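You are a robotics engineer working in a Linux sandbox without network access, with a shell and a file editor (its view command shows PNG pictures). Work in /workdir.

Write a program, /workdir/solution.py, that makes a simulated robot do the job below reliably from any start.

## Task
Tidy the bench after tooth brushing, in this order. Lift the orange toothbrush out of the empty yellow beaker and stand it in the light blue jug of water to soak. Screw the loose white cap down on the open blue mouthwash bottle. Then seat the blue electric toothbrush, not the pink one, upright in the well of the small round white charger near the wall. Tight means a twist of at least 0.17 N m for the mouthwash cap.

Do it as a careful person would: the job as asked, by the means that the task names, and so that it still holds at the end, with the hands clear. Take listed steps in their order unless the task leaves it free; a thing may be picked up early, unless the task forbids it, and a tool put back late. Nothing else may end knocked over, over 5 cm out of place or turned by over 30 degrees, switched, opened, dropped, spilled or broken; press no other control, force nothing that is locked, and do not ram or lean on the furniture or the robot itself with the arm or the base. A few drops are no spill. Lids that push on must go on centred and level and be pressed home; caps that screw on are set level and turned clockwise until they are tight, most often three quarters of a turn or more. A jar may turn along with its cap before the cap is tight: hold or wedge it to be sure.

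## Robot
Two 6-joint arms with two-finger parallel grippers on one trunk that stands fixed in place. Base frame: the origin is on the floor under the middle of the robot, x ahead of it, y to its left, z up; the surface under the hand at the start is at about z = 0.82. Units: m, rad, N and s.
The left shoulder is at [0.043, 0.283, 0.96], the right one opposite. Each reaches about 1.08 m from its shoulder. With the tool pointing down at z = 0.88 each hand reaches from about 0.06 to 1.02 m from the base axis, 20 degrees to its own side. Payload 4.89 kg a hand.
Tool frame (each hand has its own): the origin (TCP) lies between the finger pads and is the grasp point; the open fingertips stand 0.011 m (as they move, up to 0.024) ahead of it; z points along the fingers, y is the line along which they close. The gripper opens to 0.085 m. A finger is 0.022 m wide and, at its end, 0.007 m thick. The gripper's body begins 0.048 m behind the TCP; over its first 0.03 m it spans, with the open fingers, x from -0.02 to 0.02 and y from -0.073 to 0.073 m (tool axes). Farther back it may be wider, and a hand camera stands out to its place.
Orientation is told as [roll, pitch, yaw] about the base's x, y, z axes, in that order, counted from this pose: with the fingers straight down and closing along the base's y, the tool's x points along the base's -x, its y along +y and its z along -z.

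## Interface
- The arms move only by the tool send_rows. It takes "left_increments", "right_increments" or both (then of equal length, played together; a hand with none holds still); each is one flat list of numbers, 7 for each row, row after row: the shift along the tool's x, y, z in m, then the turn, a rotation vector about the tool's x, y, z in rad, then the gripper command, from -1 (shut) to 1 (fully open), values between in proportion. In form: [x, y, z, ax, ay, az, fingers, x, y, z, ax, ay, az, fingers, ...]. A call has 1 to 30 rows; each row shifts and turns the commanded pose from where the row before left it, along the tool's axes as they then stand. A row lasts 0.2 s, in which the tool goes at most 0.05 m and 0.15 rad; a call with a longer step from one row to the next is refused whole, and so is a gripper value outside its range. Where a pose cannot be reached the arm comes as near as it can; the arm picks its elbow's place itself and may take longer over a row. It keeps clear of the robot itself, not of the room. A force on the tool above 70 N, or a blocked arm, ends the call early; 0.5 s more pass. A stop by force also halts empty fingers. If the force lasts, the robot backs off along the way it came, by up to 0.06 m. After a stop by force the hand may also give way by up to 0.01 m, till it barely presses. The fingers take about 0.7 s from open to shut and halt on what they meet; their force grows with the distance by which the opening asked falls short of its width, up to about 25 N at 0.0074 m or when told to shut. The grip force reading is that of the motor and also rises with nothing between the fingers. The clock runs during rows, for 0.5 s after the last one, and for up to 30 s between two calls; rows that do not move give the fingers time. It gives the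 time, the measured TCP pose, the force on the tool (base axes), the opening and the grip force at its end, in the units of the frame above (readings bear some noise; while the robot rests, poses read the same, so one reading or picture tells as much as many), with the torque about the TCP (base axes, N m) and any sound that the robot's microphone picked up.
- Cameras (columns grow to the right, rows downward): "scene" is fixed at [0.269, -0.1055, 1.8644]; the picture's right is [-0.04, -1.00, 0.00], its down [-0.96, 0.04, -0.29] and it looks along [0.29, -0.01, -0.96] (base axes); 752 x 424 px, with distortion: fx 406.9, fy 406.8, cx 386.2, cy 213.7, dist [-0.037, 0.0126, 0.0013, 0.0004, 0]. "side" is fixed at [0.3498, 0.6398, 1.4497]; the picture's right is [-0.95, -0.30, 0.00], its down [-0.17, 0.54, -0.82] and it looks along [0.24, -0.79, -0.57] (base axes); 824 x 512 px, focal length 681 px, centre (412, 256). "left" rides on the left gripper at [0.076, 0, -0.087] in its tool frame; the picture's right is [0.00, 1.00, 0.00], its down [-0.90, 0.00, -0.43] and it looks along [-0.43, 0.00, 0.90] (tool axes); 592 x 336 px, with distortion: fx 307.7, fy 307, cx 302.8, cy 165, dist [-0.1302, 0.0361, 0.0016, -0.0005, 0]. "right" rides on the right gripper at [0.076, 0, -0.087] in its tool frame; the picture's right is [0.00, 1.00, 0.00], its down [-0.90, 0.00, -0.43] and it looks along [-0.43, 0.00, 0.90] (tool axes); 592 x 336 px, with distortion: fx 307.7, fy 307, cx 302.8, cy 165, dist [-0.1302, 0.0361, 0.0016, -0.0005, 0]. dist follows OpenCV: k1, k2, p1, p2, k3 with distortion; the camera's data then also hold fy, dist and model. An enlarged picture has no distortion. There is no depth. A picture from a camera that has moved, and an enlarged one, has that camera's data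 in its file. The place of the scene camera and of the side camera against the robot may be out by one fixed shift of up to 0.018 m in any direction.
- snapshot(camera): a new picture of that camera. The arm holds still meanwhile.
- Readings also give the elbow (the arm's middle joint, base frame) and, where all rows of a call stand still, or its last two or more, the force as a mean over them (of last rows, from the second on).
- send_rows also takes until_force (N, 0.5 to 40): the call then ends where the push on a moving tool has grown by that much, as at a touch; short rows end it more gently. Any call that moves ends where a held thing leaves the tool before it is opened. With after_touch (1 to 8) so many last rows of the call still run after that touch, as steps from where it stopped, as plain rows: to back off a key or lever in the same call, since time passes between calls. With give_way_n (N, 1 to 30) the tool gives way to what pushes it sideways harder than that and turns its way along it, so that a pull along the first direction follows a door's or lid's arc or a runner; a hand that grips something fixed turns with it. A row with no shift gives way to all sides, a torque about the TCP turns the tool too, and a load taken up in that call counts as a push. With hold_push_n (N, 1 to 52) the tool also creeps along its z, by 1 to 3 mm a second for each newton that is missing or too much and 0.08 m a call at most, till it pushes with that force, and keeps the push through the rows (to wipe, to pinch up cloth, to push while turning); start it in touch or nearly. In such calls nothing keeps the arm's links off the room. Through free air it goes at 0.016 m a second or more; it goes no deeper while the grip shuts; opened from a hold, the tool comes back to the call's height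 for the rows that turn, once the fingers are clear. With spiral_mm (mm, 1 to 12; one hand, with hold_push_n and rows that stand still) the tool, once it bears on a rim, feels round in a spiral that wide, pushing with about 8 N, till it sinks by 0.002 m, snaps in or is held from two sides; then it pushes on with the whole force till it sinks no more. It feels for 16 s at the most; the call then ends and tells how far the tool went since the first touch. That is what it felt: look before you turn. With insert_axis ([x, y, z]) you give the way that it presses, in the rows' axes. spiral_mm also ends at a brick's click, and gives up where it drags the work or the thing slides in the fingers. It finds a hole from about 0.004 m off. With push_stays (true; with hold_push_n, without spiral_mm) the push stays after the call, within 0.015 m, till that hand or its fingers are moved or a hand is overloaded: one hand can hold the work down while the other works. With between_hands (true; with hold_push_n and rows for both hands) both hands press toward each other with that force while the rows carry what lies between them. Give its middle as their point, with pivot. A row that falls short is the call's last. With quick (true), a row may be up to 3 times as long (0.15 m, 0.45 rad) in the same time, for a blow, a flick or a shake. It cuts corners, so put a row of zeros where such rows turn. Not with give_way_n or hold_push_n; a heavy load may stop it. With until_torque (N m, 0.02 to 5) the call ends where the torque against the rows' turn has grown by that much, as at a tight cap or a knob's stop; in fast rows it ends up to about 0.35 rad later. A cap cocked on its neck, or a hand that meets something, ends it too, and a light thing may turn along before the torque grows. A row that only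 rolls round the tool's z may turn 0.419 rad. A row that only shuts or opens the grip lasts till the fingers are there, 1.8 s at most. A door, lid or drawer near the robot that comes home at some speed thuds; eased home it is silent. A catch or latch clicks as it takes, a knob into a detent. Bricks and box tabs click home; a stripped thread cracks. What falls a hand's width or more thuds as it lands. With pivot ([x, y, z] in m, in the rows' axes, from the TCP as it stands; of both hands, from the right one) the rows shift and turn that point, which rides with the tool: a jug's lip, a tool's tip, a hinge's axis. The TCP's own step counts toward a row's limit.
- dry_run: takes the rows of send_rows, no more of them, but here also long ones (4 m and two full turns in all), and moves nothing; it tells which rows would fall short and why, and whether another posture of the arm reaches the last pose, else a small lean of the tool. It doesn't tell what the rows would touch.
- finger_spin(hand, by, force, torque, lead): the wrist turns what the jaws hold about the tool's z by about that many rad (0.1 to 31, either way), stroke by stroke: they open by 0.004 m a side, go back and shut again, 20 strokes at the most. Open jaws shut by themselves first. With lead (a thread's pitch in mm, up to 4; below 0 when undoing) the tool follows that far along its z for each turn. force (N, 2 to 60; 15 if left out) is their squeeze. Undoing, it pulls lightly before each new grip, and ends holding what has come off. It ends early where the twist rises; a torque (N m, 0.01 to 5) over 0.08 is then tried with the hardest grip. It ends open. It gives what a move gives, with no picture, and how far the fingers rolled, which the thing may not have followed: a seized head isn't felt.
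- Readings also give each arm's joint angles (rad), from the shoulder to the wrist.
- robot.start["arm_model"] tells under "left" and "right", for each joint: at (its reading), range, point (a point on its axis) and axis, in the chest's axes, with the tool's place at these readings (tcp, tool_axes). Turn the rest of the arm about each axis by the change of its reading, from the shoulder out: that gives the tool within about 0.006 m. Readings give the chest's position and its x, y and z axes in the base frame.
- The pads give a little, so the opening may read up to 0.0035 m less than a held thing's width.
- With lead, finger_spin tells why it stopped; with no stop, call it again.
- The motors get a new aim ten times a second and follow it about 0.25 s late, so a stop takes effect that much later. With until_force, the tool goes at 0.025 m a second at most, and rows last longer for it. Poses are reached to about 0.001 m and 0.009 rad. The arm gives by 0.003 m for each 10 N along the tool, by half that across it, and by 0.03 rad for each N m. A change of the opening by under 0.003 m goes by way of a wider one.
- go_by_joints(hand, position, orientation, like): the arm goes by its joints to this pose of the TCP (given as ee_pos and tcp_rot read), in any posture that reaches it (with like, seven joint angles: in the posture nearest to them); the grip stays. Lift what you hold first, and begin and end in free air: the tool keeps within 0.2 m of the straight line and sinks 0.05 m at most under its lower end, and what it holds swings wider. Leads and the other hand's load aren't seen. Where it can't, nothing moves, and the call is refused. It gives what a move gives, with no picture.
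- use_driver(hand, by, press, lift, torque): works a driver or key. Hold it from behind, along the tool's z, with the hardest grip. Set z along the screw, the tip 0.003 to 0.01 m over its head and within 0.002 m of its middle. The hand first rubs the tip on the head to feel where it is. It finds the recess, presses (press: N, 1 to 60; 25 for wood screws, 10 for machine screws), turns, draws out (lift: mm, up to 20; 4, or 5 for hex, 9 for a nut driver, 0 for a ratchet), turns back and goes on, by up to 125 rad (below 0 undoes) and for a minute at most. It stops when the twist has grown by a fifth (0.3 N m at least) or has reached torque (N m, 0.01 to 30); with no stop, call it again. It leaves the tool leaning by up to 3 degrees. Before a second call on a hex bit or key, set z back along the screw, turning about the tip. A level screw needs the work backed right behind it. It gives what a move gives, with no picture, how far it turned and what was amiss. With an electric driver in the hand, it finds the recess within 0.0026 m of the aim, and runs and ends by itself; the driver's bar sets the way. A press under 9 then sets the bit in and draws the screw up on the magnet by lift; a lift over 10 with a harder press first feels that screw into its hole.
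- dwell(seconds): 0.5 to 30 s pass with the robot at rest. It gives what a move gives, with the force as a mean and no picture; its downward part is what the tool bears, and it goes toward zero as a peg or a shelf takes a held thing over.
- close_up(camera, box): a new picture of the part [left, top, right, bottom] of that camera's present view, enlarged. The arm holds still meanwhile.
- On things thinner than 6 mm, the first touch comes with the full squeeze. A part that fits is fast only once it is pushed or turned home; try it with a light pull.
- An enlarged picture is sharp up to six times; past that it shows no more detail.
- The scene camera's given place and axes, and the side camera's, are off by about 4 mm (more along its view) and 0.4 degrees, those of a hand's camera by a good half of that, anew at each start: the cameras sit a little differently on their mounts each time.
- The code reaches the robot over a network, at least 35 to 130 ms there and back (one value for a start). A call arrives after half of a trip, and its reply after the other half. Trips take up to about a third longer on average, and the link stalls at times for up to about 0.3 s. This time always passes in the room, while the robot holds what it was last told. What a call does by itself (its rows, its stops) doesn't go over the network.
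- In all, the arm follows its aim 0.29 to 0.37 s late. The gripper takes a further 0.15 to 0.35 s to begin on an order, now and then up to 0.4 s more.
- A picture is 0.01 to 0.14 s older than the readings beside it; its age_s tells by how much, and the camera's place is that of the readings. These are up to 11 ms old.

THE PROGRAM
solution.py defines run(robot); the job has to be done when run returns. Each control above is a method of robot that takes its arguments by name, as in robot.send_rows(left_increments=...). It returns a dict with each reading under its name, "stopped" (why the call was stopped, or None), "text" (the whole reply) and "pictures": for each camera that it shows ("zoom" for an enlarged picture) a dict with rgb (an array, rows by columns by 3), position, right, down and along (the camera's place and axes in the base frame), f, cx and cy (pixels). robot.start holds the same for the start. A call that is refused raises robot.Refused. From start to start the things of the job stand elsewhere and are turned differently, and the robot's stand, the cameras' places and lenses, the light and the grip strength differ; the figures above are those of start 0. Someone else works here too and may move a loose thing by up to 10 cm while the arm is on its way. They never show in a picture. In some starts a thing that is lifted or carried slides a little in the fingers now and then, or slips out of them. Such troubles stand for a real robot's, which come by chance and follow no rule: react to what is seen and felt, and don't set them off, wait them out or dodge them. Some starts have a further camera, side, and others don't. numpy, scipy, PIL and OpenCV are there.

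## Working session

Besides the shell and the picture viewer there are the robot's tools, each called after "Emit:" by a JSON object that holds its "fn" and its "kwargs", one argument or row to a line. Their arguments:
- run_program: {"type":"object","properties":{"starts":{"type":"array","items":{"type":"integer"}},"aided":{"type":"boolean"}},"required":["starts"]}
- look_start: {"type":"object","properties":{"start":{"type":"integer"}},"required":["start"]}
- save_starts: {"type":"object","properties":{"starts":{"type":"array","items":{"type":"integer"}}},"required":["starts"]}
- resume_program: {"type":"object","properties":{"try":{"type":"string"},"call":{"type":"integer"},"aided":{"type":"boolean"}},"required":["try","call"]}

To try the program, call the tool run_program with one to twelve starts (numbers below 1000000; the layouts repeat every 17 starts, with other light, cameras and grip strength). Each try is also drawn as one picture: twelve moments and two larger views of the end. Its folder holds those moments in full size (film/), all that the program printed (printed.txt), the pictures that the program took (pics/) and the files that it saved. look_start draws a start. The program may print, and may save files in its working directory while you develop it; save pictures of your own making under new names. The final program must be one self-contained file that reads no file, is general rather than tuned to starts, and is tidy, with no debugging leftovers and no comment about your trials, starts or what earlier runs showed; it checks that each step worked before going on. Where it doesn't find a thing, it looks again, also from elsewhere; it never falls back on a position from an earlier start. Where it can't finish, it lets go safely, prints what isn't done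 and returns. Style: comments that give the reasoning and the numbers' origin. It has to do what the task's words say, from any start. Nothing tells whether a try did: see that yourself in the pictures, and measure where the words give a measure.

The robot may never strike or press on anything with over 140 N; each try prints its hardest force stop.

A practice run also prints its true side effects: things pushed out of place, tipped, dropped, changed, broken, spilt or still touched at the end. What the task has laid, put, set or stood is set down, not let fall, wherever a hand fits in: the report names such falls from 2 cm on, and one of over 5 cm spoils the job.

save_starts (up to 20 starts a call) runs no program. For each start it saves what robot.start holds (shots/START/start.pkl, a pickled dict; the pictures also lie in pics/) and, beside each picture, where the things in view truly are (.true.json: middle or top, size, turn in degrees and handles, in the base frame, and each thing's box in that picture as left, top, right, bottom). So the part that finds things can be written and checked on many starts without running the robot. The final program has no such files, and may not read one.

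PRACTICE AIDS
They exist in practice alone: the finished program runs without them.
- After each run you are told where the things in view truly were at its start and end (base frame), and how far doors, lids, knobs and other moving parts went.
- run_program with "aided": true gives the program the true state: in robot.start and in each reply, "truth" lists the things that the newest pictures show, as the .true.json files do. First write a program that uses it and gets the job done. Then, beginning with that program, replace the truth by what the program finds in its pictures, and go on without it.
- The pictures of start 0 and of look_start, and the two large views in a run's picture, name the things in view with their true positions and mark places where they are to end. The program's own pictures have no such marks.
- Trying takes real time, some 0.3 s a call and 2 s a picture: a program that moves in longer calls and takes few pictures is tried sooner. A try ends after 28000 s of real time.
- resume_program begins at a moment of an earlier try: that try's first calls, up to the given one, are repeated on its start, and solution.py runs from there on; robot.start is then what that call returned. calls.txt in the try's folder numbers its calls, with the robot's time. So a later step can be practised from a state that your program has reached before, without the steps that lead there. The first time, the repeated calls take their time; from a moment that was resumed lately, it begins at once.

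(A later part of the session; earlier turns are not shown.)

View /workdir/m.png

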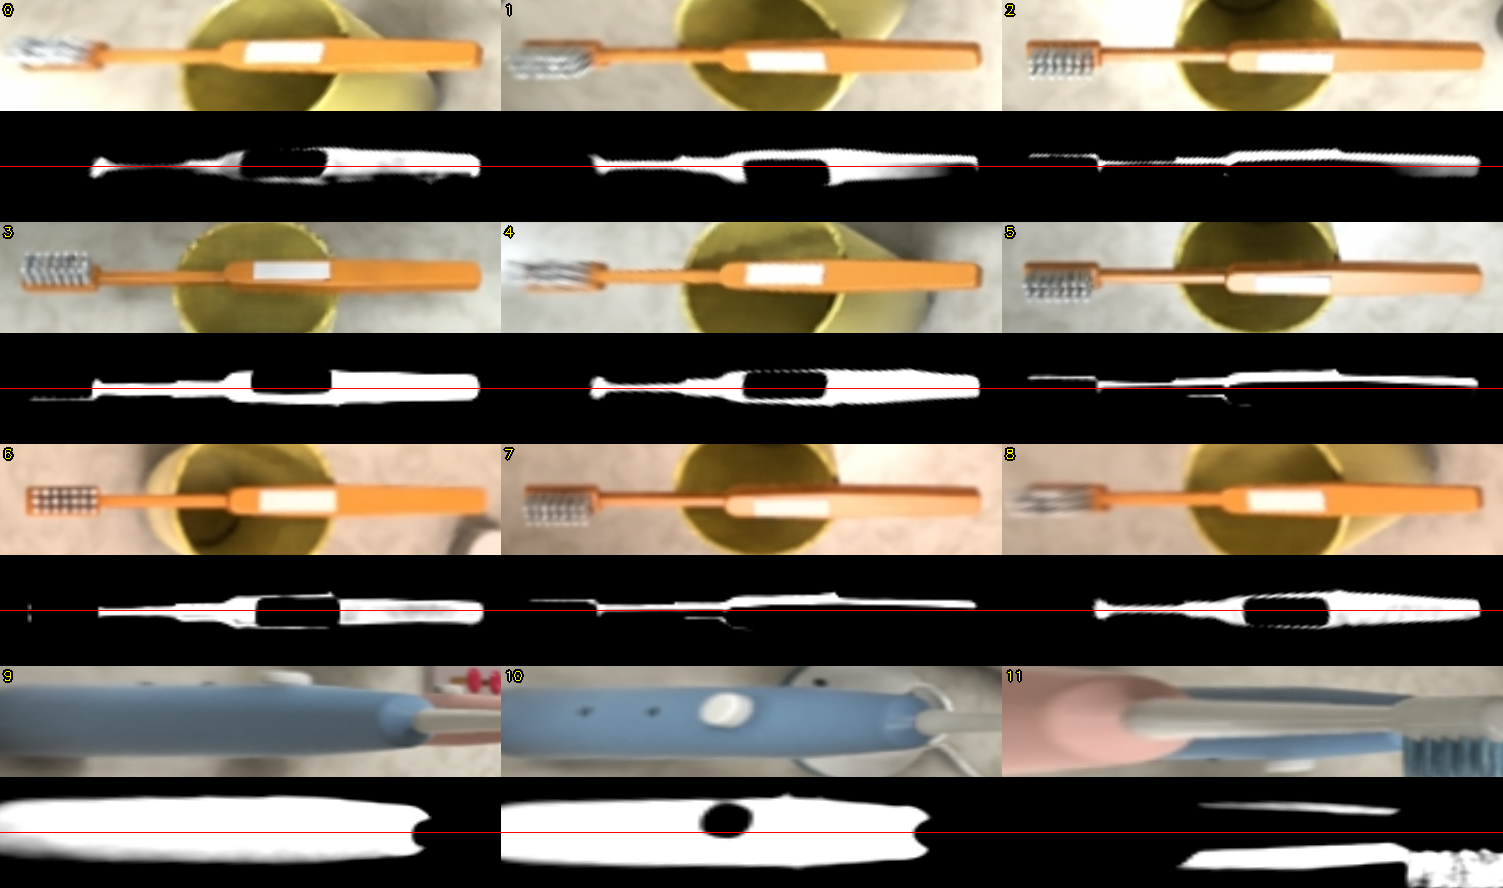

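```bash
cd /workdir && ls -la . dev tools runs | head -120 && wc -l dev/*.py
```

```text
.:
total 868
drwxr-xr-x  9 agent agent   4096 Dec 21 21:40 .
drwxr-xr-x 22 root  root    4096 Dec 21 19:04 ..
drwxr-xr-x  2 agent agent   4096 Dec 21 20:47 dev
-rw-r--r--  1 agent agent 766804 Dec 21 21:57 m.png
drwxr-xr-x  2 agent agent   4096 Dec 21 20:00 out
drwxr-xr-x  2 agent agent   4096 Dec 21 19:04 pics
drwxr-xr-x 30 agent agent   4096 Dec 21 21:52 runs
drwxr-xr-x 19 agent agent   4096 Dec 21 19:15 shots
-rw-r--r--  1 agent agent  72259 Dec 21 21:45 solution.py
drwxr-xr-x  3 agent agent   4096 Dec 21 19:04 start0
drwxr-xr-x  2 agent agent   4096 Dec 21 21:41 tools

dev:
total 136
drwxr-xr-x 2 agent agent  4096 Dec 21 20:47 .
drwxr-xr-x 9 agent agent  4096 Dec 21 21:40 ..
-rw-r--r-- 1 agent agent  5307 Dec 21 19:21 core.py
-rw-r--r-- 1 agent agent   885 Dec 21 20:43 dbg.py
-rw-r--r-- 1 agent agent  4233 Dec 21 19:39 kin.py
-rw-r--r-- 1 agent agent 23211 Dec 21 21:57 p1_motion.py
-rw-r--r-- 1 agent agent  1998 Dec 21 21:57 p1b_things.py
-rw-r--r-- 1 agent agent 20909 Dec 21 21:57 p2_vision.py
-rw-r--r-- 1 agent agent 11187 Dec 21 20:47 p3_sight.py
-rw-r--r-- 1 agent agent 17150 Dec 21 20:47 p4_job.py
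-rw-r--r-- 1 agent agent  1302 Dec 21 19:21 x1.py
-rw-r--r-- 1 agent agent   839 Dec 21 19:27 x2.py
-rw-r--r-- 1 agent agent  1398 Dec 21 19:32 x3.py
-rw-r--r-- 1 agent agent  4691 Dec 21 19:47 x4.py
-rw-r--r-- 1 agent agent  1124 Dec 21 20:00 x5.py

runs:
total 120
drwxr-xr-x 30 agent agent 4096 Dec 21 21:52 .
drwxr-xr-x  9 agent agent 4096 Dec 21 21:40 ..
drwxr-xr-x  3 agent agent 4096 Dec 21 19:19 002_start9
drwxr-xr-x  4 agent agent 4096 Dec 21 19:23 003_start9
drwxr-xr-x  4 agent agent 4096 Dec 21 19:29 004_start9
drwxr-xr-x  4 agent agent 4096 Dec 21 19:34 005_start4
drwxr-xr-x  4 agent agent 4096 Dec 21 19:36 005_start9
drwxr-xr-x  4 agent agent 4096 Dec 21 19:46 006_start9
drwxr-xr-x  4 agent agent 4096 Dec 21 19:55 007_start26
drwxr-xr-x  4 agent agent 4096 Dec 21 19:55 007_start9
drwxr-xr-x  4 agent agent 4096 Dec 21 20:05 008_start0
drwxr-xr-x  4 agent agent 4096 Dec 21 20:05 008_start15
drwxr-xr-x  4 agent agent 4096 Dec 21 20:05 008_start4
drwxr-xr-x  4 agent agent 4096 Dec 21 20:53 009_start9
drwxr-xr-x  4 agent agent 4096 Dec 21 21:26 010_start0
drwxr-xr-x  4 agent agent 4096 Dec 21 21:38 010_start4
drwxr-xr-x  4 agent agent 4096 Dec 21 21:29 010_start7
drwxr-xr-x  4 agent agent 4096 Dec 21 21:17 010_start9
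drwxr-xr-x  4 agent agent 4096 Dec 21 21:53 011_start1
drwxr-xr-x  4 agent agent 4096 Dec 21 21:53 011_start10
drwxr-xr-x  4 agent agent 4096 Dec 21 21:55 011_start11
drwxr-xr-x  4 agent agent 4096 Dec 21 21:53 011_start12
drwxr-xr-x  4 agent agent 4096 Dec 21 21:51 011_start13
drwxr-xr-x  4 agent agent 4096 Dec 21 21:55 011_start14
drwxr-xr-x  4 agent agent 4096 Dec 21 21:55 011_start16
drwxr-xr-x  4 agent agent 4096 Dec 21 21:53 011_start2
drwxr-xr-x  4 agent agent 4096 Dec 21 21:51 011_start3
drwxr-xr-x  4 agent agent 4096 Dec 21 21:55 011_start5
drwxr-xr-x  4 agent agent 4096 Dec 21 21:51 011_start6
drwxr-xr-x  4 agent agent 4096 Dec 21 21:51 011_start8

tools:
total 44
drwxr-xr-x 2 agent agent 4096 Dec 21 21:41 .
drwxr-xr-x 9 agent agent 4096 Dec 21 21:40 ..
-rw-r--r-- 1 agent agent  380 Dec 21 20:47 build.py
-rw-r--r-- 1 agent agent  705 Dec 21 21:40 lg.py
-rw-r--r-- 1 agent agent  839 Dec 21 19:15 mont.py
-rw-r--r-- 1 agent agent  977 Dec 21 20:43 off.py
-rw-r--r-- 1 agent agent  983 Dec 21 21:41 off2.py
-rwxr-xr-x 1 agent agent  184 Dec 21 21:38 pr.sh
-rw-r--r-- 1 agent agent 1508 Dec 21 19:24 rect.py
-rw-r--r-- 1 agent agent 2394 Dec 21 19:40 scan.py
-rw-r--r-- 1 agent agent  844 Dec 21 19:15 summ.py
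  111 dev/core.py
   18 dev/dbg.py
   68 dev/kin.py
  494 dev/p1_motion.py
   41 dev/p1b_things.py
  384 dev/p2_vision.py
  199 dev/p3_sight.py
  321 dev/p4_job.py
   29 dev/x1.py
   25 dev/x2.py
   23 dev/x3.py
   56 dev/x4.py
   21 dev/x5.py
 1790 total
```

```bash
cd /workdir && cat dev/p1_motion.py
```

```text
import functools
import itertools
from typing import NamedTuple

import cv2
import numpy as np
from scipy import ndimage
from scipy.optimize import least_squares
from scipy.sparse.csgraph import dijkstra
from scipy.spatial.transform import Rotation

# ---------------------------------------------------------------------------
# Geometry. A pose is (x, y, z, yaw, pitch): the fingers always close along a
# level line. Pitch 0 points them down; a positive pitch points them toward the
# heading `yaw` with the camera underneath, a negative one away from it with
# the camera on top.
# ---------------------------------------------------------------------------
deg = np.radians
UP = np.array([0.0, 0.0, 1.0])
FINGERS_DOWN = np.diag([-1.0, 1.0, -1.0])
BENCH = 0.82                                # height of the bench, from the brief
FULL_OPEN = 0.085
CAMERA_AT = np.array([0.076, 0.0, -0.087])  # hand camera in the tool frame
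CAMERA_SQUINT = deg(25.5)                   # its view leans this far toward the fingers


class Trouble(Exception):
    """A step did not go as planned; the message says what was seen or felt."""


def unit(v):
    v = np.asarray(v, float)
    return v / np.linalg.norm(v, axis=-1, keepdims=True)


def turn(axis, angle):
    """Rotation matrix about an axis, or a stack of them for an array of angles."""
    return Rotation.from_rotvec(np.multiply.outer(angle, np.asarray(axis, float))).as_matrix()


def angle_about(axis, a, b):
    """The signed turn about `axis` that takes a to b."""
    def dot(u, v):
        return np.sum(u * v, -1)
    return np.arctan2(dot(np.cross(a, b), axis), dot(a, b) - dot(a, axis) * dot(b, axis))


def wrap(angle):
    return (angle + np.pi) % (2 * np.pi) - np.pi


def heading(angle):
    return np.array([np.cos(angle), np.sin(angle), 0.0])


def bearing(v):
    return np.arctan2(v[1], v[0])


def apart(a, b):
    """Level distance between two places."""
    return float(np.hypot(a[0] - b[0], a[1] - b[1]))


def make_pose(point, yaw, pitch):
    return np.array([*point, yaw, pitch], float)


def tool_axes(pose):
    pose = np.asarray(pose)
    return turn(UP, pose[..., 3]) @ turn([0, 1, 0], -pose[..., 4]) @ FINGERS_DOWN


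def shifted(pose, by):
    return pose + np.array([*by, 0.0, 0.0])


def raised(pose, by):
    return shifted(pose, by * UP)


def backed(pose, by):
    """The pose drawn back along its own fingers."""
    return shifted(pose, -by * tool_axes(pose)[:, 2])


def camera_axes(pose):
    """Columns: the hand picture's right, its down, and the line of sight."""
    return tool_axes(pose) @ turn([0, 1, 0], -CAMERA_SQUINT) @ turn(UP, np.pi / 2)


def view_pose(target, distance, yaw, slant):
    """The hand camera looks at `target`, its view slanted off plumb toward `yaw`."""
    pose = make_pose(target, yaw, slant - CAMERA_SQUINT)
    sight = np.sin(slant) * heading(yaw) - np.cos(slant) * UP
    return shifted(pose, -distance * sight - tool_axes(pose) @ CAMERA_AT)


def dense(way, step, swing):
    """Poses along straight legs through `way`, at most `step` m and `swing` rad apart."""
    out = [way[0]]
    for a, b in zip(way, way[1:]):
        count = max(np.linalg.norm((b - a)[:3]) / step, np.linalg.norm((b - a)[3:]) / swing)
        out.extend(np.linspace(a, b, int(np.ceil(max(count, 1))) + 1)[1:])
    return np.array(out)


# ---------------------------------------------------------------------------
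# Clearance. The robot is a cloud of balls (x, y, z, radius); the things on the
# bench are upright posts (x, y, radius, top).
# ---------------------------------------------------------------------------
ROOMY = 0.04        # a gap beyond which more is no better
NARROW = 0.004      # the least gap to pass: a little more than the map's error


def beads(a, b, radius, gap=None):
    count = int(np.linalg.norm(np.subtract(b, a)) / (gap or 0.8 * radius)) + 2
    return np.c_[np.linspace(a, b, count), np.full(count, radius)]


def dots(points):
    """Each point as a cloud of one ball of no size."""
    return np.c_[points, np.zeros(len(points))][:, None]


def fingertip(width):
    """How far the tips stand ahead of the TCP: the linkage swings them forward as it shuts."""
    return np.interp(width, [0.03, 0.04, 0.06, 0.085], [0.024, 0.023, 0.019, 0.011])


@functools.lru_cache
def hand_balls(width):
    """The hand's outline in the tool frame, as measured in side and front views of it."""
    tip, half = fingertip(width), width / 2
    parts = [beads([0, 0, -0.125], [0, 0, -0.2], 0.042),              # body and flange
             beads([0, -0.022, -0.072], [0, 0.022, -0.072], 0.026),    # palm
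             beads([-0.044, 0, -0.098], [-0.044, 0, -0.106], 0.024),   # cable box
             beads([0.04, 0, -0.12], [0.07, 0, -0.105], 0.008, 0.015),  # camera stalk
             [[0.081, 0, -0.098, 0.021]]]                              # camera
    for side in (1, -1):
        for x in (-0.005, 0.005):
            pad, root = [x, side * (half + 0.006), tip - 0.006], [x, side * (half + 0.007), tip - 0.036]
            joint, knuckle = [x, side * (half + 0.022), tip - 0.05], [x, side * 0.058, tip - 0.092]
            parts += [beads(pad, root, 0.007, 0.011), beads(joint, knuckle, 0.012, 0.015),
                      [[x, side * (half + 0.007), tip - 0.048, 0.012]]]
    return np.vstack(parts)


def place(balls, origins, axes):
    """The balls carried to each of a stack of frames."""
    centres = np.einsum('nij,kj->nki', axes, balls[:, :3]) + origins[:, None]
    return np.concatenate([centres, np.broadcast_to(balls[:, 3:], centres.shape[:2] + (1,))], 2)


def nearby(balls, places, radii):
    """Which places come within ROOMY of the box around the balls; the rest need no test."""
    corners = balls.reshape(-1, 4)[:, :places.shape[1]]
    reach = (radii + balls[..., 3].max() + ROOMY)[:, None]
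    return ((places > corners.min(0) - reach) & (places < corners.max(0) + reach)).all(1)


def gap_to_posts(balls, posts):
    posts = np.array(posts, float).reshape(-1, 4)
    x, y, radius, top = posts[nearby(balls, posts[:, :2], posts[:, 2])].T
    side, over = np.hypot(balls[..., :1] - x, balls[..., 1:2] - y) - radius, balls[..., 2:3] - top
    gap = np.where((side > 0) & (over > 0), np.hypot(side, over), np.maximum(side, over))
    return (gap - balls[..., 3:]).min((-1, -2), initial=ROOMY)


def gap_to_balls(balls, others):
    others = others[nearby(balls, others[:, :3], others[:, 3])]
    a, b = balls[..., :3], others[:, :3]
    squared = np.sum(a * a, -1)[..., None] + np.sum(b * b, -1) - 2 * a @ b.T
    return (np.sqrt(squared.clip(0)) - balls[..., 3:] - others[:, 3]).min((-1, -2), initial=ROOMY)


class Linkage:
    """One arm's kinematics, from the arm_model that the robot gives."""
    JOINTS = [0, 1, 3, 4, 5, 6]             # the third of the seven readings is a dummy

    def __init__(self, model, chest):
        self.home, self.limits = np.array(model['at'])[self.JOINTS], np.array(model['range'])[self.JOINTS]
        self.points = p = np.array(model['point'])[self.JOINTS] + chest
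        self.axes = a = unit(np.array(model['axis'])[self.JOINTS])
        self.tcp = np.array(model['tcp']) + chest
        self.tool = Rotation.from_matrix(np.array(model['tool_axes']).T).as_matrix()
        self.wrist = w = p[4] + a[4] * ((p[5] - p[4]) @ a[4])    # where the last two axes cross
        elbow = p[2] + a[1] * ((p[1] - p[2]) @ a[1])

        def beyond(start, end):             # a joint's housing ends past the crossing of the axes
            return end + 0.018 * unit(end - start)
        self.links = {1: np.vstack([beads(p[1], elbow, 0.062), beads(elbow, p[2], 0.062)]),
                      2: beads(p[2], p[3], 0.046),
                      3: beads(beyond(p[4], p[3]), p[4], 0.046),
                      4: np.vstack([beads(beyond(w, p[4]), w, 0.046), beads(p[5], beyond(p[5], w), 0.046)])}

    def balls(self, joints):
        axes, origins, out = np.tile(np.eye(3), (len(joints), 1, 1)), np.zeros((len(joints), 3)), []
        for i in range(5):
            step = turn(self.axes[i], joints[:, i] - self.home[i])
            origins = origins + np.einsum('nij,nj->ni', axes, self.points[i] - step @ self.points[i])
            axes = axes @ step
            if i in self.links:
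                out.append(place(self.links[i], origins, axes))
        return np.concatenate(out, 1)

    def solve(self, poses):
        """Joint angles for the poses in the posture of the start, and the angle each has to spare."""
        p, a, across = self.points, self.axes, self.axes[1]

        def flat(v, axis):
            return v - np.multiply.outer(v @ axis, axis)
        spin = tool_axes(poses) @ self.tool.T
        # The wrist keeps a fixed offset from the plane of the arm, which gives the first joint.
        wrist = poses[:, :3] + spin @ (self.wrist - self.tcp) - p[0]
        offset = across @ (self.wrist - p[0]) / np.linalg.norm(flat(wrist, a[0]), axis=1)
        side = np.sign(angle_about(a[0], across, self.wrist - p[0]))
        base = angle_about(a[0], across, wrist) - side * np.arccos(offset.clip(-1, 1))
        undo = turn(a[0], -base)
        wrist, spin = np.einsum('nij,nj->ni', undo, wrist) + p[0], undo @ spin
        # The next three joints are parallel: their sum points the fifth axis square to the tool.
        total = angle_about(across, np.cross(across, a[5]), np.cross(across, spin @ a[5]))
        reach = flat(wrist - turn(across, total) @ (self.wrist - p[4]) - p[1], across)
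        upper, fore = flat(p[2] - p[1], across), flat(p[4] - p[2], across)
        bend = angle_about(across, upper, fore)
        cosine = (np.sum(reach ** 2, 1) - upper @ upper - fore @ fore) / (2 * np.sqrt(upper @ upper * (fore @ fore)))
        elbow = np.sign(bend) * np.arccos(cosine.clip(-1, 1)) - bend
        shoulder = angle_about(across, upper + turn(across, elbow) @ fore, reach)
        spin = turn(across, -total) @ spin
        fifth = angle_about(a[4], a[5], spin @ a[5])
        sixth = angle_about(a[5], a[4], turn(a[4], -fifth) @ spin @ a[4])
        joints = self.home + np.c_[base, shoulder, elbow * np.sign(across @ a[2]),
                                   (total - shoulder - elbow) * np.sign(across @ a[3]), fifth, sixth]
        middle = self.limits.mean(1)
        joints = wrap(joints - middle) + middle
        # Stay off the stops and off the singular postures: wrist over the base,
        # elbow straight, fifth joint straight.
        stops = np.minimum(joints - self.limits[:, 0], self.limits[:, 1] - joints).min(1)
        return joints, np.min([stops - 0.1, 0.75 - np.abs(offset), np.abs(elbow + bend) - 0.25,
                               np.abs(np.sin(joints[:, 4])) - 0.22], 0)

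    def unwound(self, poses):
        """The poses with their yaw counted as the wrist rolls, so that no turn between them passes its stop."""
        rolled = (self.solve(poses)[0] - self.home)[:, [0, 5]] @ (self.axes[[0, 5]] @ UP)
        rolled += bearing(self.tool[:, 1]) - np.pi / 2
        return np.c_[poses[:, :3], rolled + wrap(poses[:, 3] - rolled), poses[:, 4]]


class Room:
    """What stands where: a map of the bench, and named posts for the things of the job."""
    CELL, CORNER, SHAPE = 0.006, np.array([0.05, -0.84, BENCH]), (195, 281, 70)

    def __init__(self):
        self.posts = {'mast': [(-0.02, 0.0, 0.06, 2.0)]}     # the robot's own camera mast
        self.wall = np.inf
        self.points, self.distance = None, np.ones(self.SHAPE)

    def stand(self, thing, spot):
        self.posts[thing.name] = [(*spot[:2], *post) for post in thing.outline]

    def lay(self, rod, foot, top):
        self.posts[rod.name] = [(x, y, r, z + r) for x, y, z, r in beads(foot, top, rod.radius, 0.02)]

    def chart(self, points):
        """Map the points that belong to no named post; all that lies under a point counts as solid."""
        posts = [post for group in self.posts.values() for post in group]
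        self.points = points = points[gap_to_posts(dots(points), posts) > 0.012]
        cells = np.round((points - self.CORNER) / self.CELL).astype(int)
        cells = cells[((cells >= 0) & (cells < self.SHAPE)).all(1)]
        tops = np.full(self.SHAPE[:2], -1)
        np.maximum.at(tops, tuple(cells[:, :2].T), cells[:, 2])
        self.distance = ndimage.distance_transform_edt(np.arange(self.SHAPE[2]) > tops[..., None], self.CELL)

    def gap(self, balls, skip=()):
        cells = np.moveaxis((balls[..., :3] - self.CORNER) / self.CELL, -1, 0)
        gap = (ndimage.map_coordinates(self.distance, cells, order=1, mode='nearest') - balls[..., 3]).min(-1)
        posts = [post for name, group in self.posts.items() if name not in skip for post in group]
        gap = np.minimum(gap, gap_to_posts(balls, posts))
        if 'bench' not in skip:
            # The bench's height is known far better than the places of the things.
            gap = np.minimum(gap, (balls[..., 2] - balls[..., 3]).min(-1) - BENCH + 0.015)
        # The shelf stands 0.12 m out from the wall, its underside 0.43 m above the bench.
        to_wall = self.wall - balls[..., 0]
        to_shelf = np.hypot((to_wall - 0.12).clip(0), (BENCH + 0.43 - balls[..., 2]).clip(0))
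        return np.minimum(gap, (np.minimum(to_wall, to_shelf) - balls[..., 3]).min(-1))


# ---------------------------------------------------------------------------
# Motion
# ---------------------------------------------------------------------------
class Link:
    """The line to the robot, with its newest readings."""

    def __init__(self, robot):
        self.robot, self.readings = robot, robot.start

    def call(self, name, **arguments):
        try:
            reply = getattr(self.robot, name)(**arguments)
        except self.robot.Refused as refusal:
            raise Trouble(f'{name} was refused: {refusal}') from refusal
        if 'left_ee_pos' in reply:
            self.readings = reply
        #DBG
        if reply.get('stopped'): print('   stopped:', reply['stopped'][:150])
        note_truth(reply)
        #END
        return reply


class Arm:
    def __init__(self, name, link, room):
        self.name, self.link, self.room = name, link, room
        start = link.robot.start
        self.linkage = Linkage(start['arm_model'][name], np.array(start['chest position']))
        self.asked = FULL_OPEN      # the opening last commanded
        self.load = None            # balls of the held thing in the tool frame
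        self.other = None
        self.mount = np.zeros(6)    # the camera's shift and turn off its stated place
        self.tint = None            # the bench's colour in this camera
        self.side = 1 if name == 'left' else -1

    def read(self, what):
        return np.array(self.link.readings[f'{self.name}_{what}'], float)

    @property
    def width(self):
        return float(self.read('width'))

    @property
    def axes(self):
        return Rotation.from_euler('xyz', self.read('tcp_rot')).as_matrix() @ FINGERS_DOWN

    @property
    def pose(self):
        _, closing, along = self.axes.T
        yaw = bearing(closing) - np.pi / 2
        return make_pose(self.read('ee_pos'), wrap(yaw), np.arctan2(along @ heading(yaw), -along[2]))

    def to_tool(self, point):
        return (np.asarray(point) - self.read('ee_pos')) @ self.axes

    def to_base(self, point):
        return self.read('ee_pos') + np.asarray(point) @ self.axes.T

    # ----- planning -----
    def body(self, poses, width):
        """Balls of the arm and hand at each pose, and the room that the arm itself leaves there."""
        joints, spare = self.linkage.solve(poses)
        hand = place(hand_balls(width), poses[:, :3], tool_axes(poses))
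        base = self.linkage.points[0]
        # An angle to spare counts as it would 0.3 m from the joint.
        room = np.minimum(0.3 * spare, gap_to_posts(hand, [(*base[:2], 0.1, base[2] + 0.08)]))
        return np.concatenate([self.linkage.balls(joints), hand], 1), room

    @functools.lru_cache
    def body_at(self, pose, width):
        return self.body(np.array([pose]), width)[0][0]

    @property
    def balls(self):
        """The arm as it stands."""
        return self.body_at(tuple(self.pose), self.width)

    def carried(self, poses):
        """Balls of the held thing at each pose; none for an empty hand."""
        return place(np.zeros((0, 4)) if self.load is None else self.load, poses[:, :3], tool_axes(poses))

    def gaps(self, poses, width=None, skip=(), other=None):
        """Least distance at each pose to the room and to the other arm; below 0 where out of reach."""
        balls, room = self.body(poses, width or self.asked or self.width)
        gap = np.minimum(room, self.room.gap(balls, skip))
        if self.load is not None:
            gap = np.minimum(gap, self.room.gap(self.carried(poses), (*skip, 'bench')))
        if 'arm' not in skip:
            # The other arm's place is known exactly, and the balls of both are drawn generously.
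            if other is None:
                other = np.vstack([self.other.balls, *self.other.carried(self.other.pose[None])])
            gap = np.minimum(gap, gap_to_balls(np.concatenate([balls, self.carried(poses)], 1), other) + 0.006)
        return gap

    def route(self, goal, **options):
        """A way from here to the goal as (pose, least gap on the leg to it) for each leg, or None.

        The stations are the two ends, each also drawn back, drawn in and lifted. A leg
        costs its length, and more the narrower it is. It is taken to be as roomy as its
        stations till the cheapest way uses it; only then is it tested.
        """
        ends = np.array([self.pose, goal])
        offsets = itertools.product((0, 0.06), (0, 0.08, 0.18), (0, 0.04, 0.1, 0.17, 0.25, 0.33))
        stations = self.linkage.unwound(np.array([shifted(backed(end, back), [-inward, 0, rise])
                                                  for back, inward, rise in offsets for end in ends]))
        # Half way, high up and well within reach, the hand can make any turn.
        hub = make_pose([0.47, np.clip(ends[:, 1].mean(), -0.35, 0.35), 1.25], *stations[:2, 3:].mean(0))
        stations = np.vstack([stations, hub])
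        room = self.gaps(stations, **options)
        least = np.full((len(stations), 1), NARROW)
        least[0] = min(NARROW, room[0] - 0.002)         # it may begin as narrow as the arm now stands
        gaps, tested = np.minimum.outer(room, room), set()
        lengths = np.linalg.norm((stations[:, None] - stations) * [1, 1, 1, 0.12, 0.12], axis=2) + 0.02
        while len(tested) < 120:
            costs = np.where(gaps >= least, lengths * (1 + ((ROOMY - gaps) / 0.012).clip(0) ** 2), np.inf)
            before, path = dijkstra(costs, indices=0, return_predecessors=True)[1], [1]
            if before[1] < 0:
                break
            while path[0]:
                path.insert(0, before[path[0]])
            legs = list(zip(path, path[1:]))
            if tested.issuperset(legs):
                return [(stations[b], gaps[a, b]) for a, b in legs]
            for a, b in set(legs) - tested:
                gaps[a, b] = self.gaps(dense(stations[[a, b]], 0.015, 0.1), **options).min()
                tested.add((a, b))
        return None

    # ----- moving -----
    def send(self, rows, **options):
        grip = 2 * self.asked / FULL_OPEN - 1
        flat = [float(value) for row in rows for value in (*row, grip)]
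        return self.link.call('send_rows', **{f'{self.name}_increments': flat}, **options)

    def follow(self, way, step=0.04, swing=0.13, **options):
        """Play straight legs from the present pose through `way`; returns why it stopped, if it did."""
        poses = dense([make_pose(self.pose[:3], way[0][3] + wrap(self.pose[3] - way[0][3]), self.pose[4]), *way],
                      step, swing)[1:]
        # 29 rows and a still one, in which the arm settles, make a call. Each call
        # starts from the measured pose, so errors do not add up.
        for first in range(0, len(poses), 29):
            point, axes, rows = self.read('ee_pos'), self.axes, []
            for pose in poses[first:first + 29]:
                new = tool_axes(pose)
                rows.append([*(pose[:3] - point) @ axes, *Rotation.from_matrix(axes.T @ new).as_rotvec()])
                point, axes = pose[:3], new
            stopped = self.send(rows + [np.zeros(6)], **options)['stopped']
            if stopped or self.miss(pose) > 0.008:
                return stopped or 'it fell short'
        return None

    def miss(self, pose):
        """How far the hand is off a pose, a turn counting as it would 0.15 m from the TCP."""
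        twist = Rotation.from_matrix(self.axes.T @ tool_axes(pose)).magnitude()
        return max(np.linalg.norm(pose[:3] - self.pose[:3]), 0.15 * twist)

    def move(self, *way, **options):
        stopped = self.follow(way, **options)
        if stopped:
            raise Trouble(f'the {self.name} arm did not arrive: {stopped}')

    def settle(self, pose, within=0.0008):
        """Long moves land 1 to 2 mm off, short ones 0.5 mm: creep onto the pose."""
        for _ in range(3):
            if self.miss(pose) < within:
                break
            self.move(pose)

    def travel(self, *goals, **options):
        """Go to the first of the goals to which there is a clear way; returns its index."""
        for index, goal in enumerate(goals):
            legs = self.route(goal, **options)
            #DBG
            print(f'   {self.name} travel to', np.round(goal[:3], 3), np.degrees(goal[3:]).round(), 'gaps', legs and [round(float(g), 3) for _, g in legs], 't', self.link.readings['t'])
            #END
            if legs:
                way = [self.linkage.unwound(self.pose[None])[0]]
                for station, gap in legs:
                    # The arm trails its aim and so cuts corners: slow down where it is narrow, and with a load.
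                    step = np.clip(gap + 0.008, 0.012, 0.04 if self.load is None else 0.025)
                    way += [*dense([way[-1], station], step, 3.3 * step)[1:], station]
                self.move(*way[1:-1], step=0.045, swing=0.14)
                return index
        raise Trouble(f'there is no clear way for the {self.name} arm')

    def travel_to_best(self, poses, scores, **options):
        order = [index for index in np.argsort(-scores)[:8] if np.isfinite(scores[index])]
        return order[self.travel(*poses[order], **options)]

    def park(self):
        """High up and out to its own side, clear of the bench and of the other arm's work."""
        self.asked = FULL_OPEN
        pose = make_pose([0.35, 0.6 * self.side, 1.2], 0, 0)
        if self.miss(pose) > 0.01:
            self.travel(pose)

    def set_fingers(self, width):
        self.asked = width
        self.send([np.zeros(6)] * 2)
        return self.width

    def feel_down(self, depth, force):
        """Sink by up to `depth` till the push grows by `force`; says whether it did.

        A stop takes effect 0.3 s late, so rows of 1.2 mm overshoot by under 2 mm.
        """
        return self.follow([raised(self.pose, -depth)], step=0.0012, until_force=force)
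```

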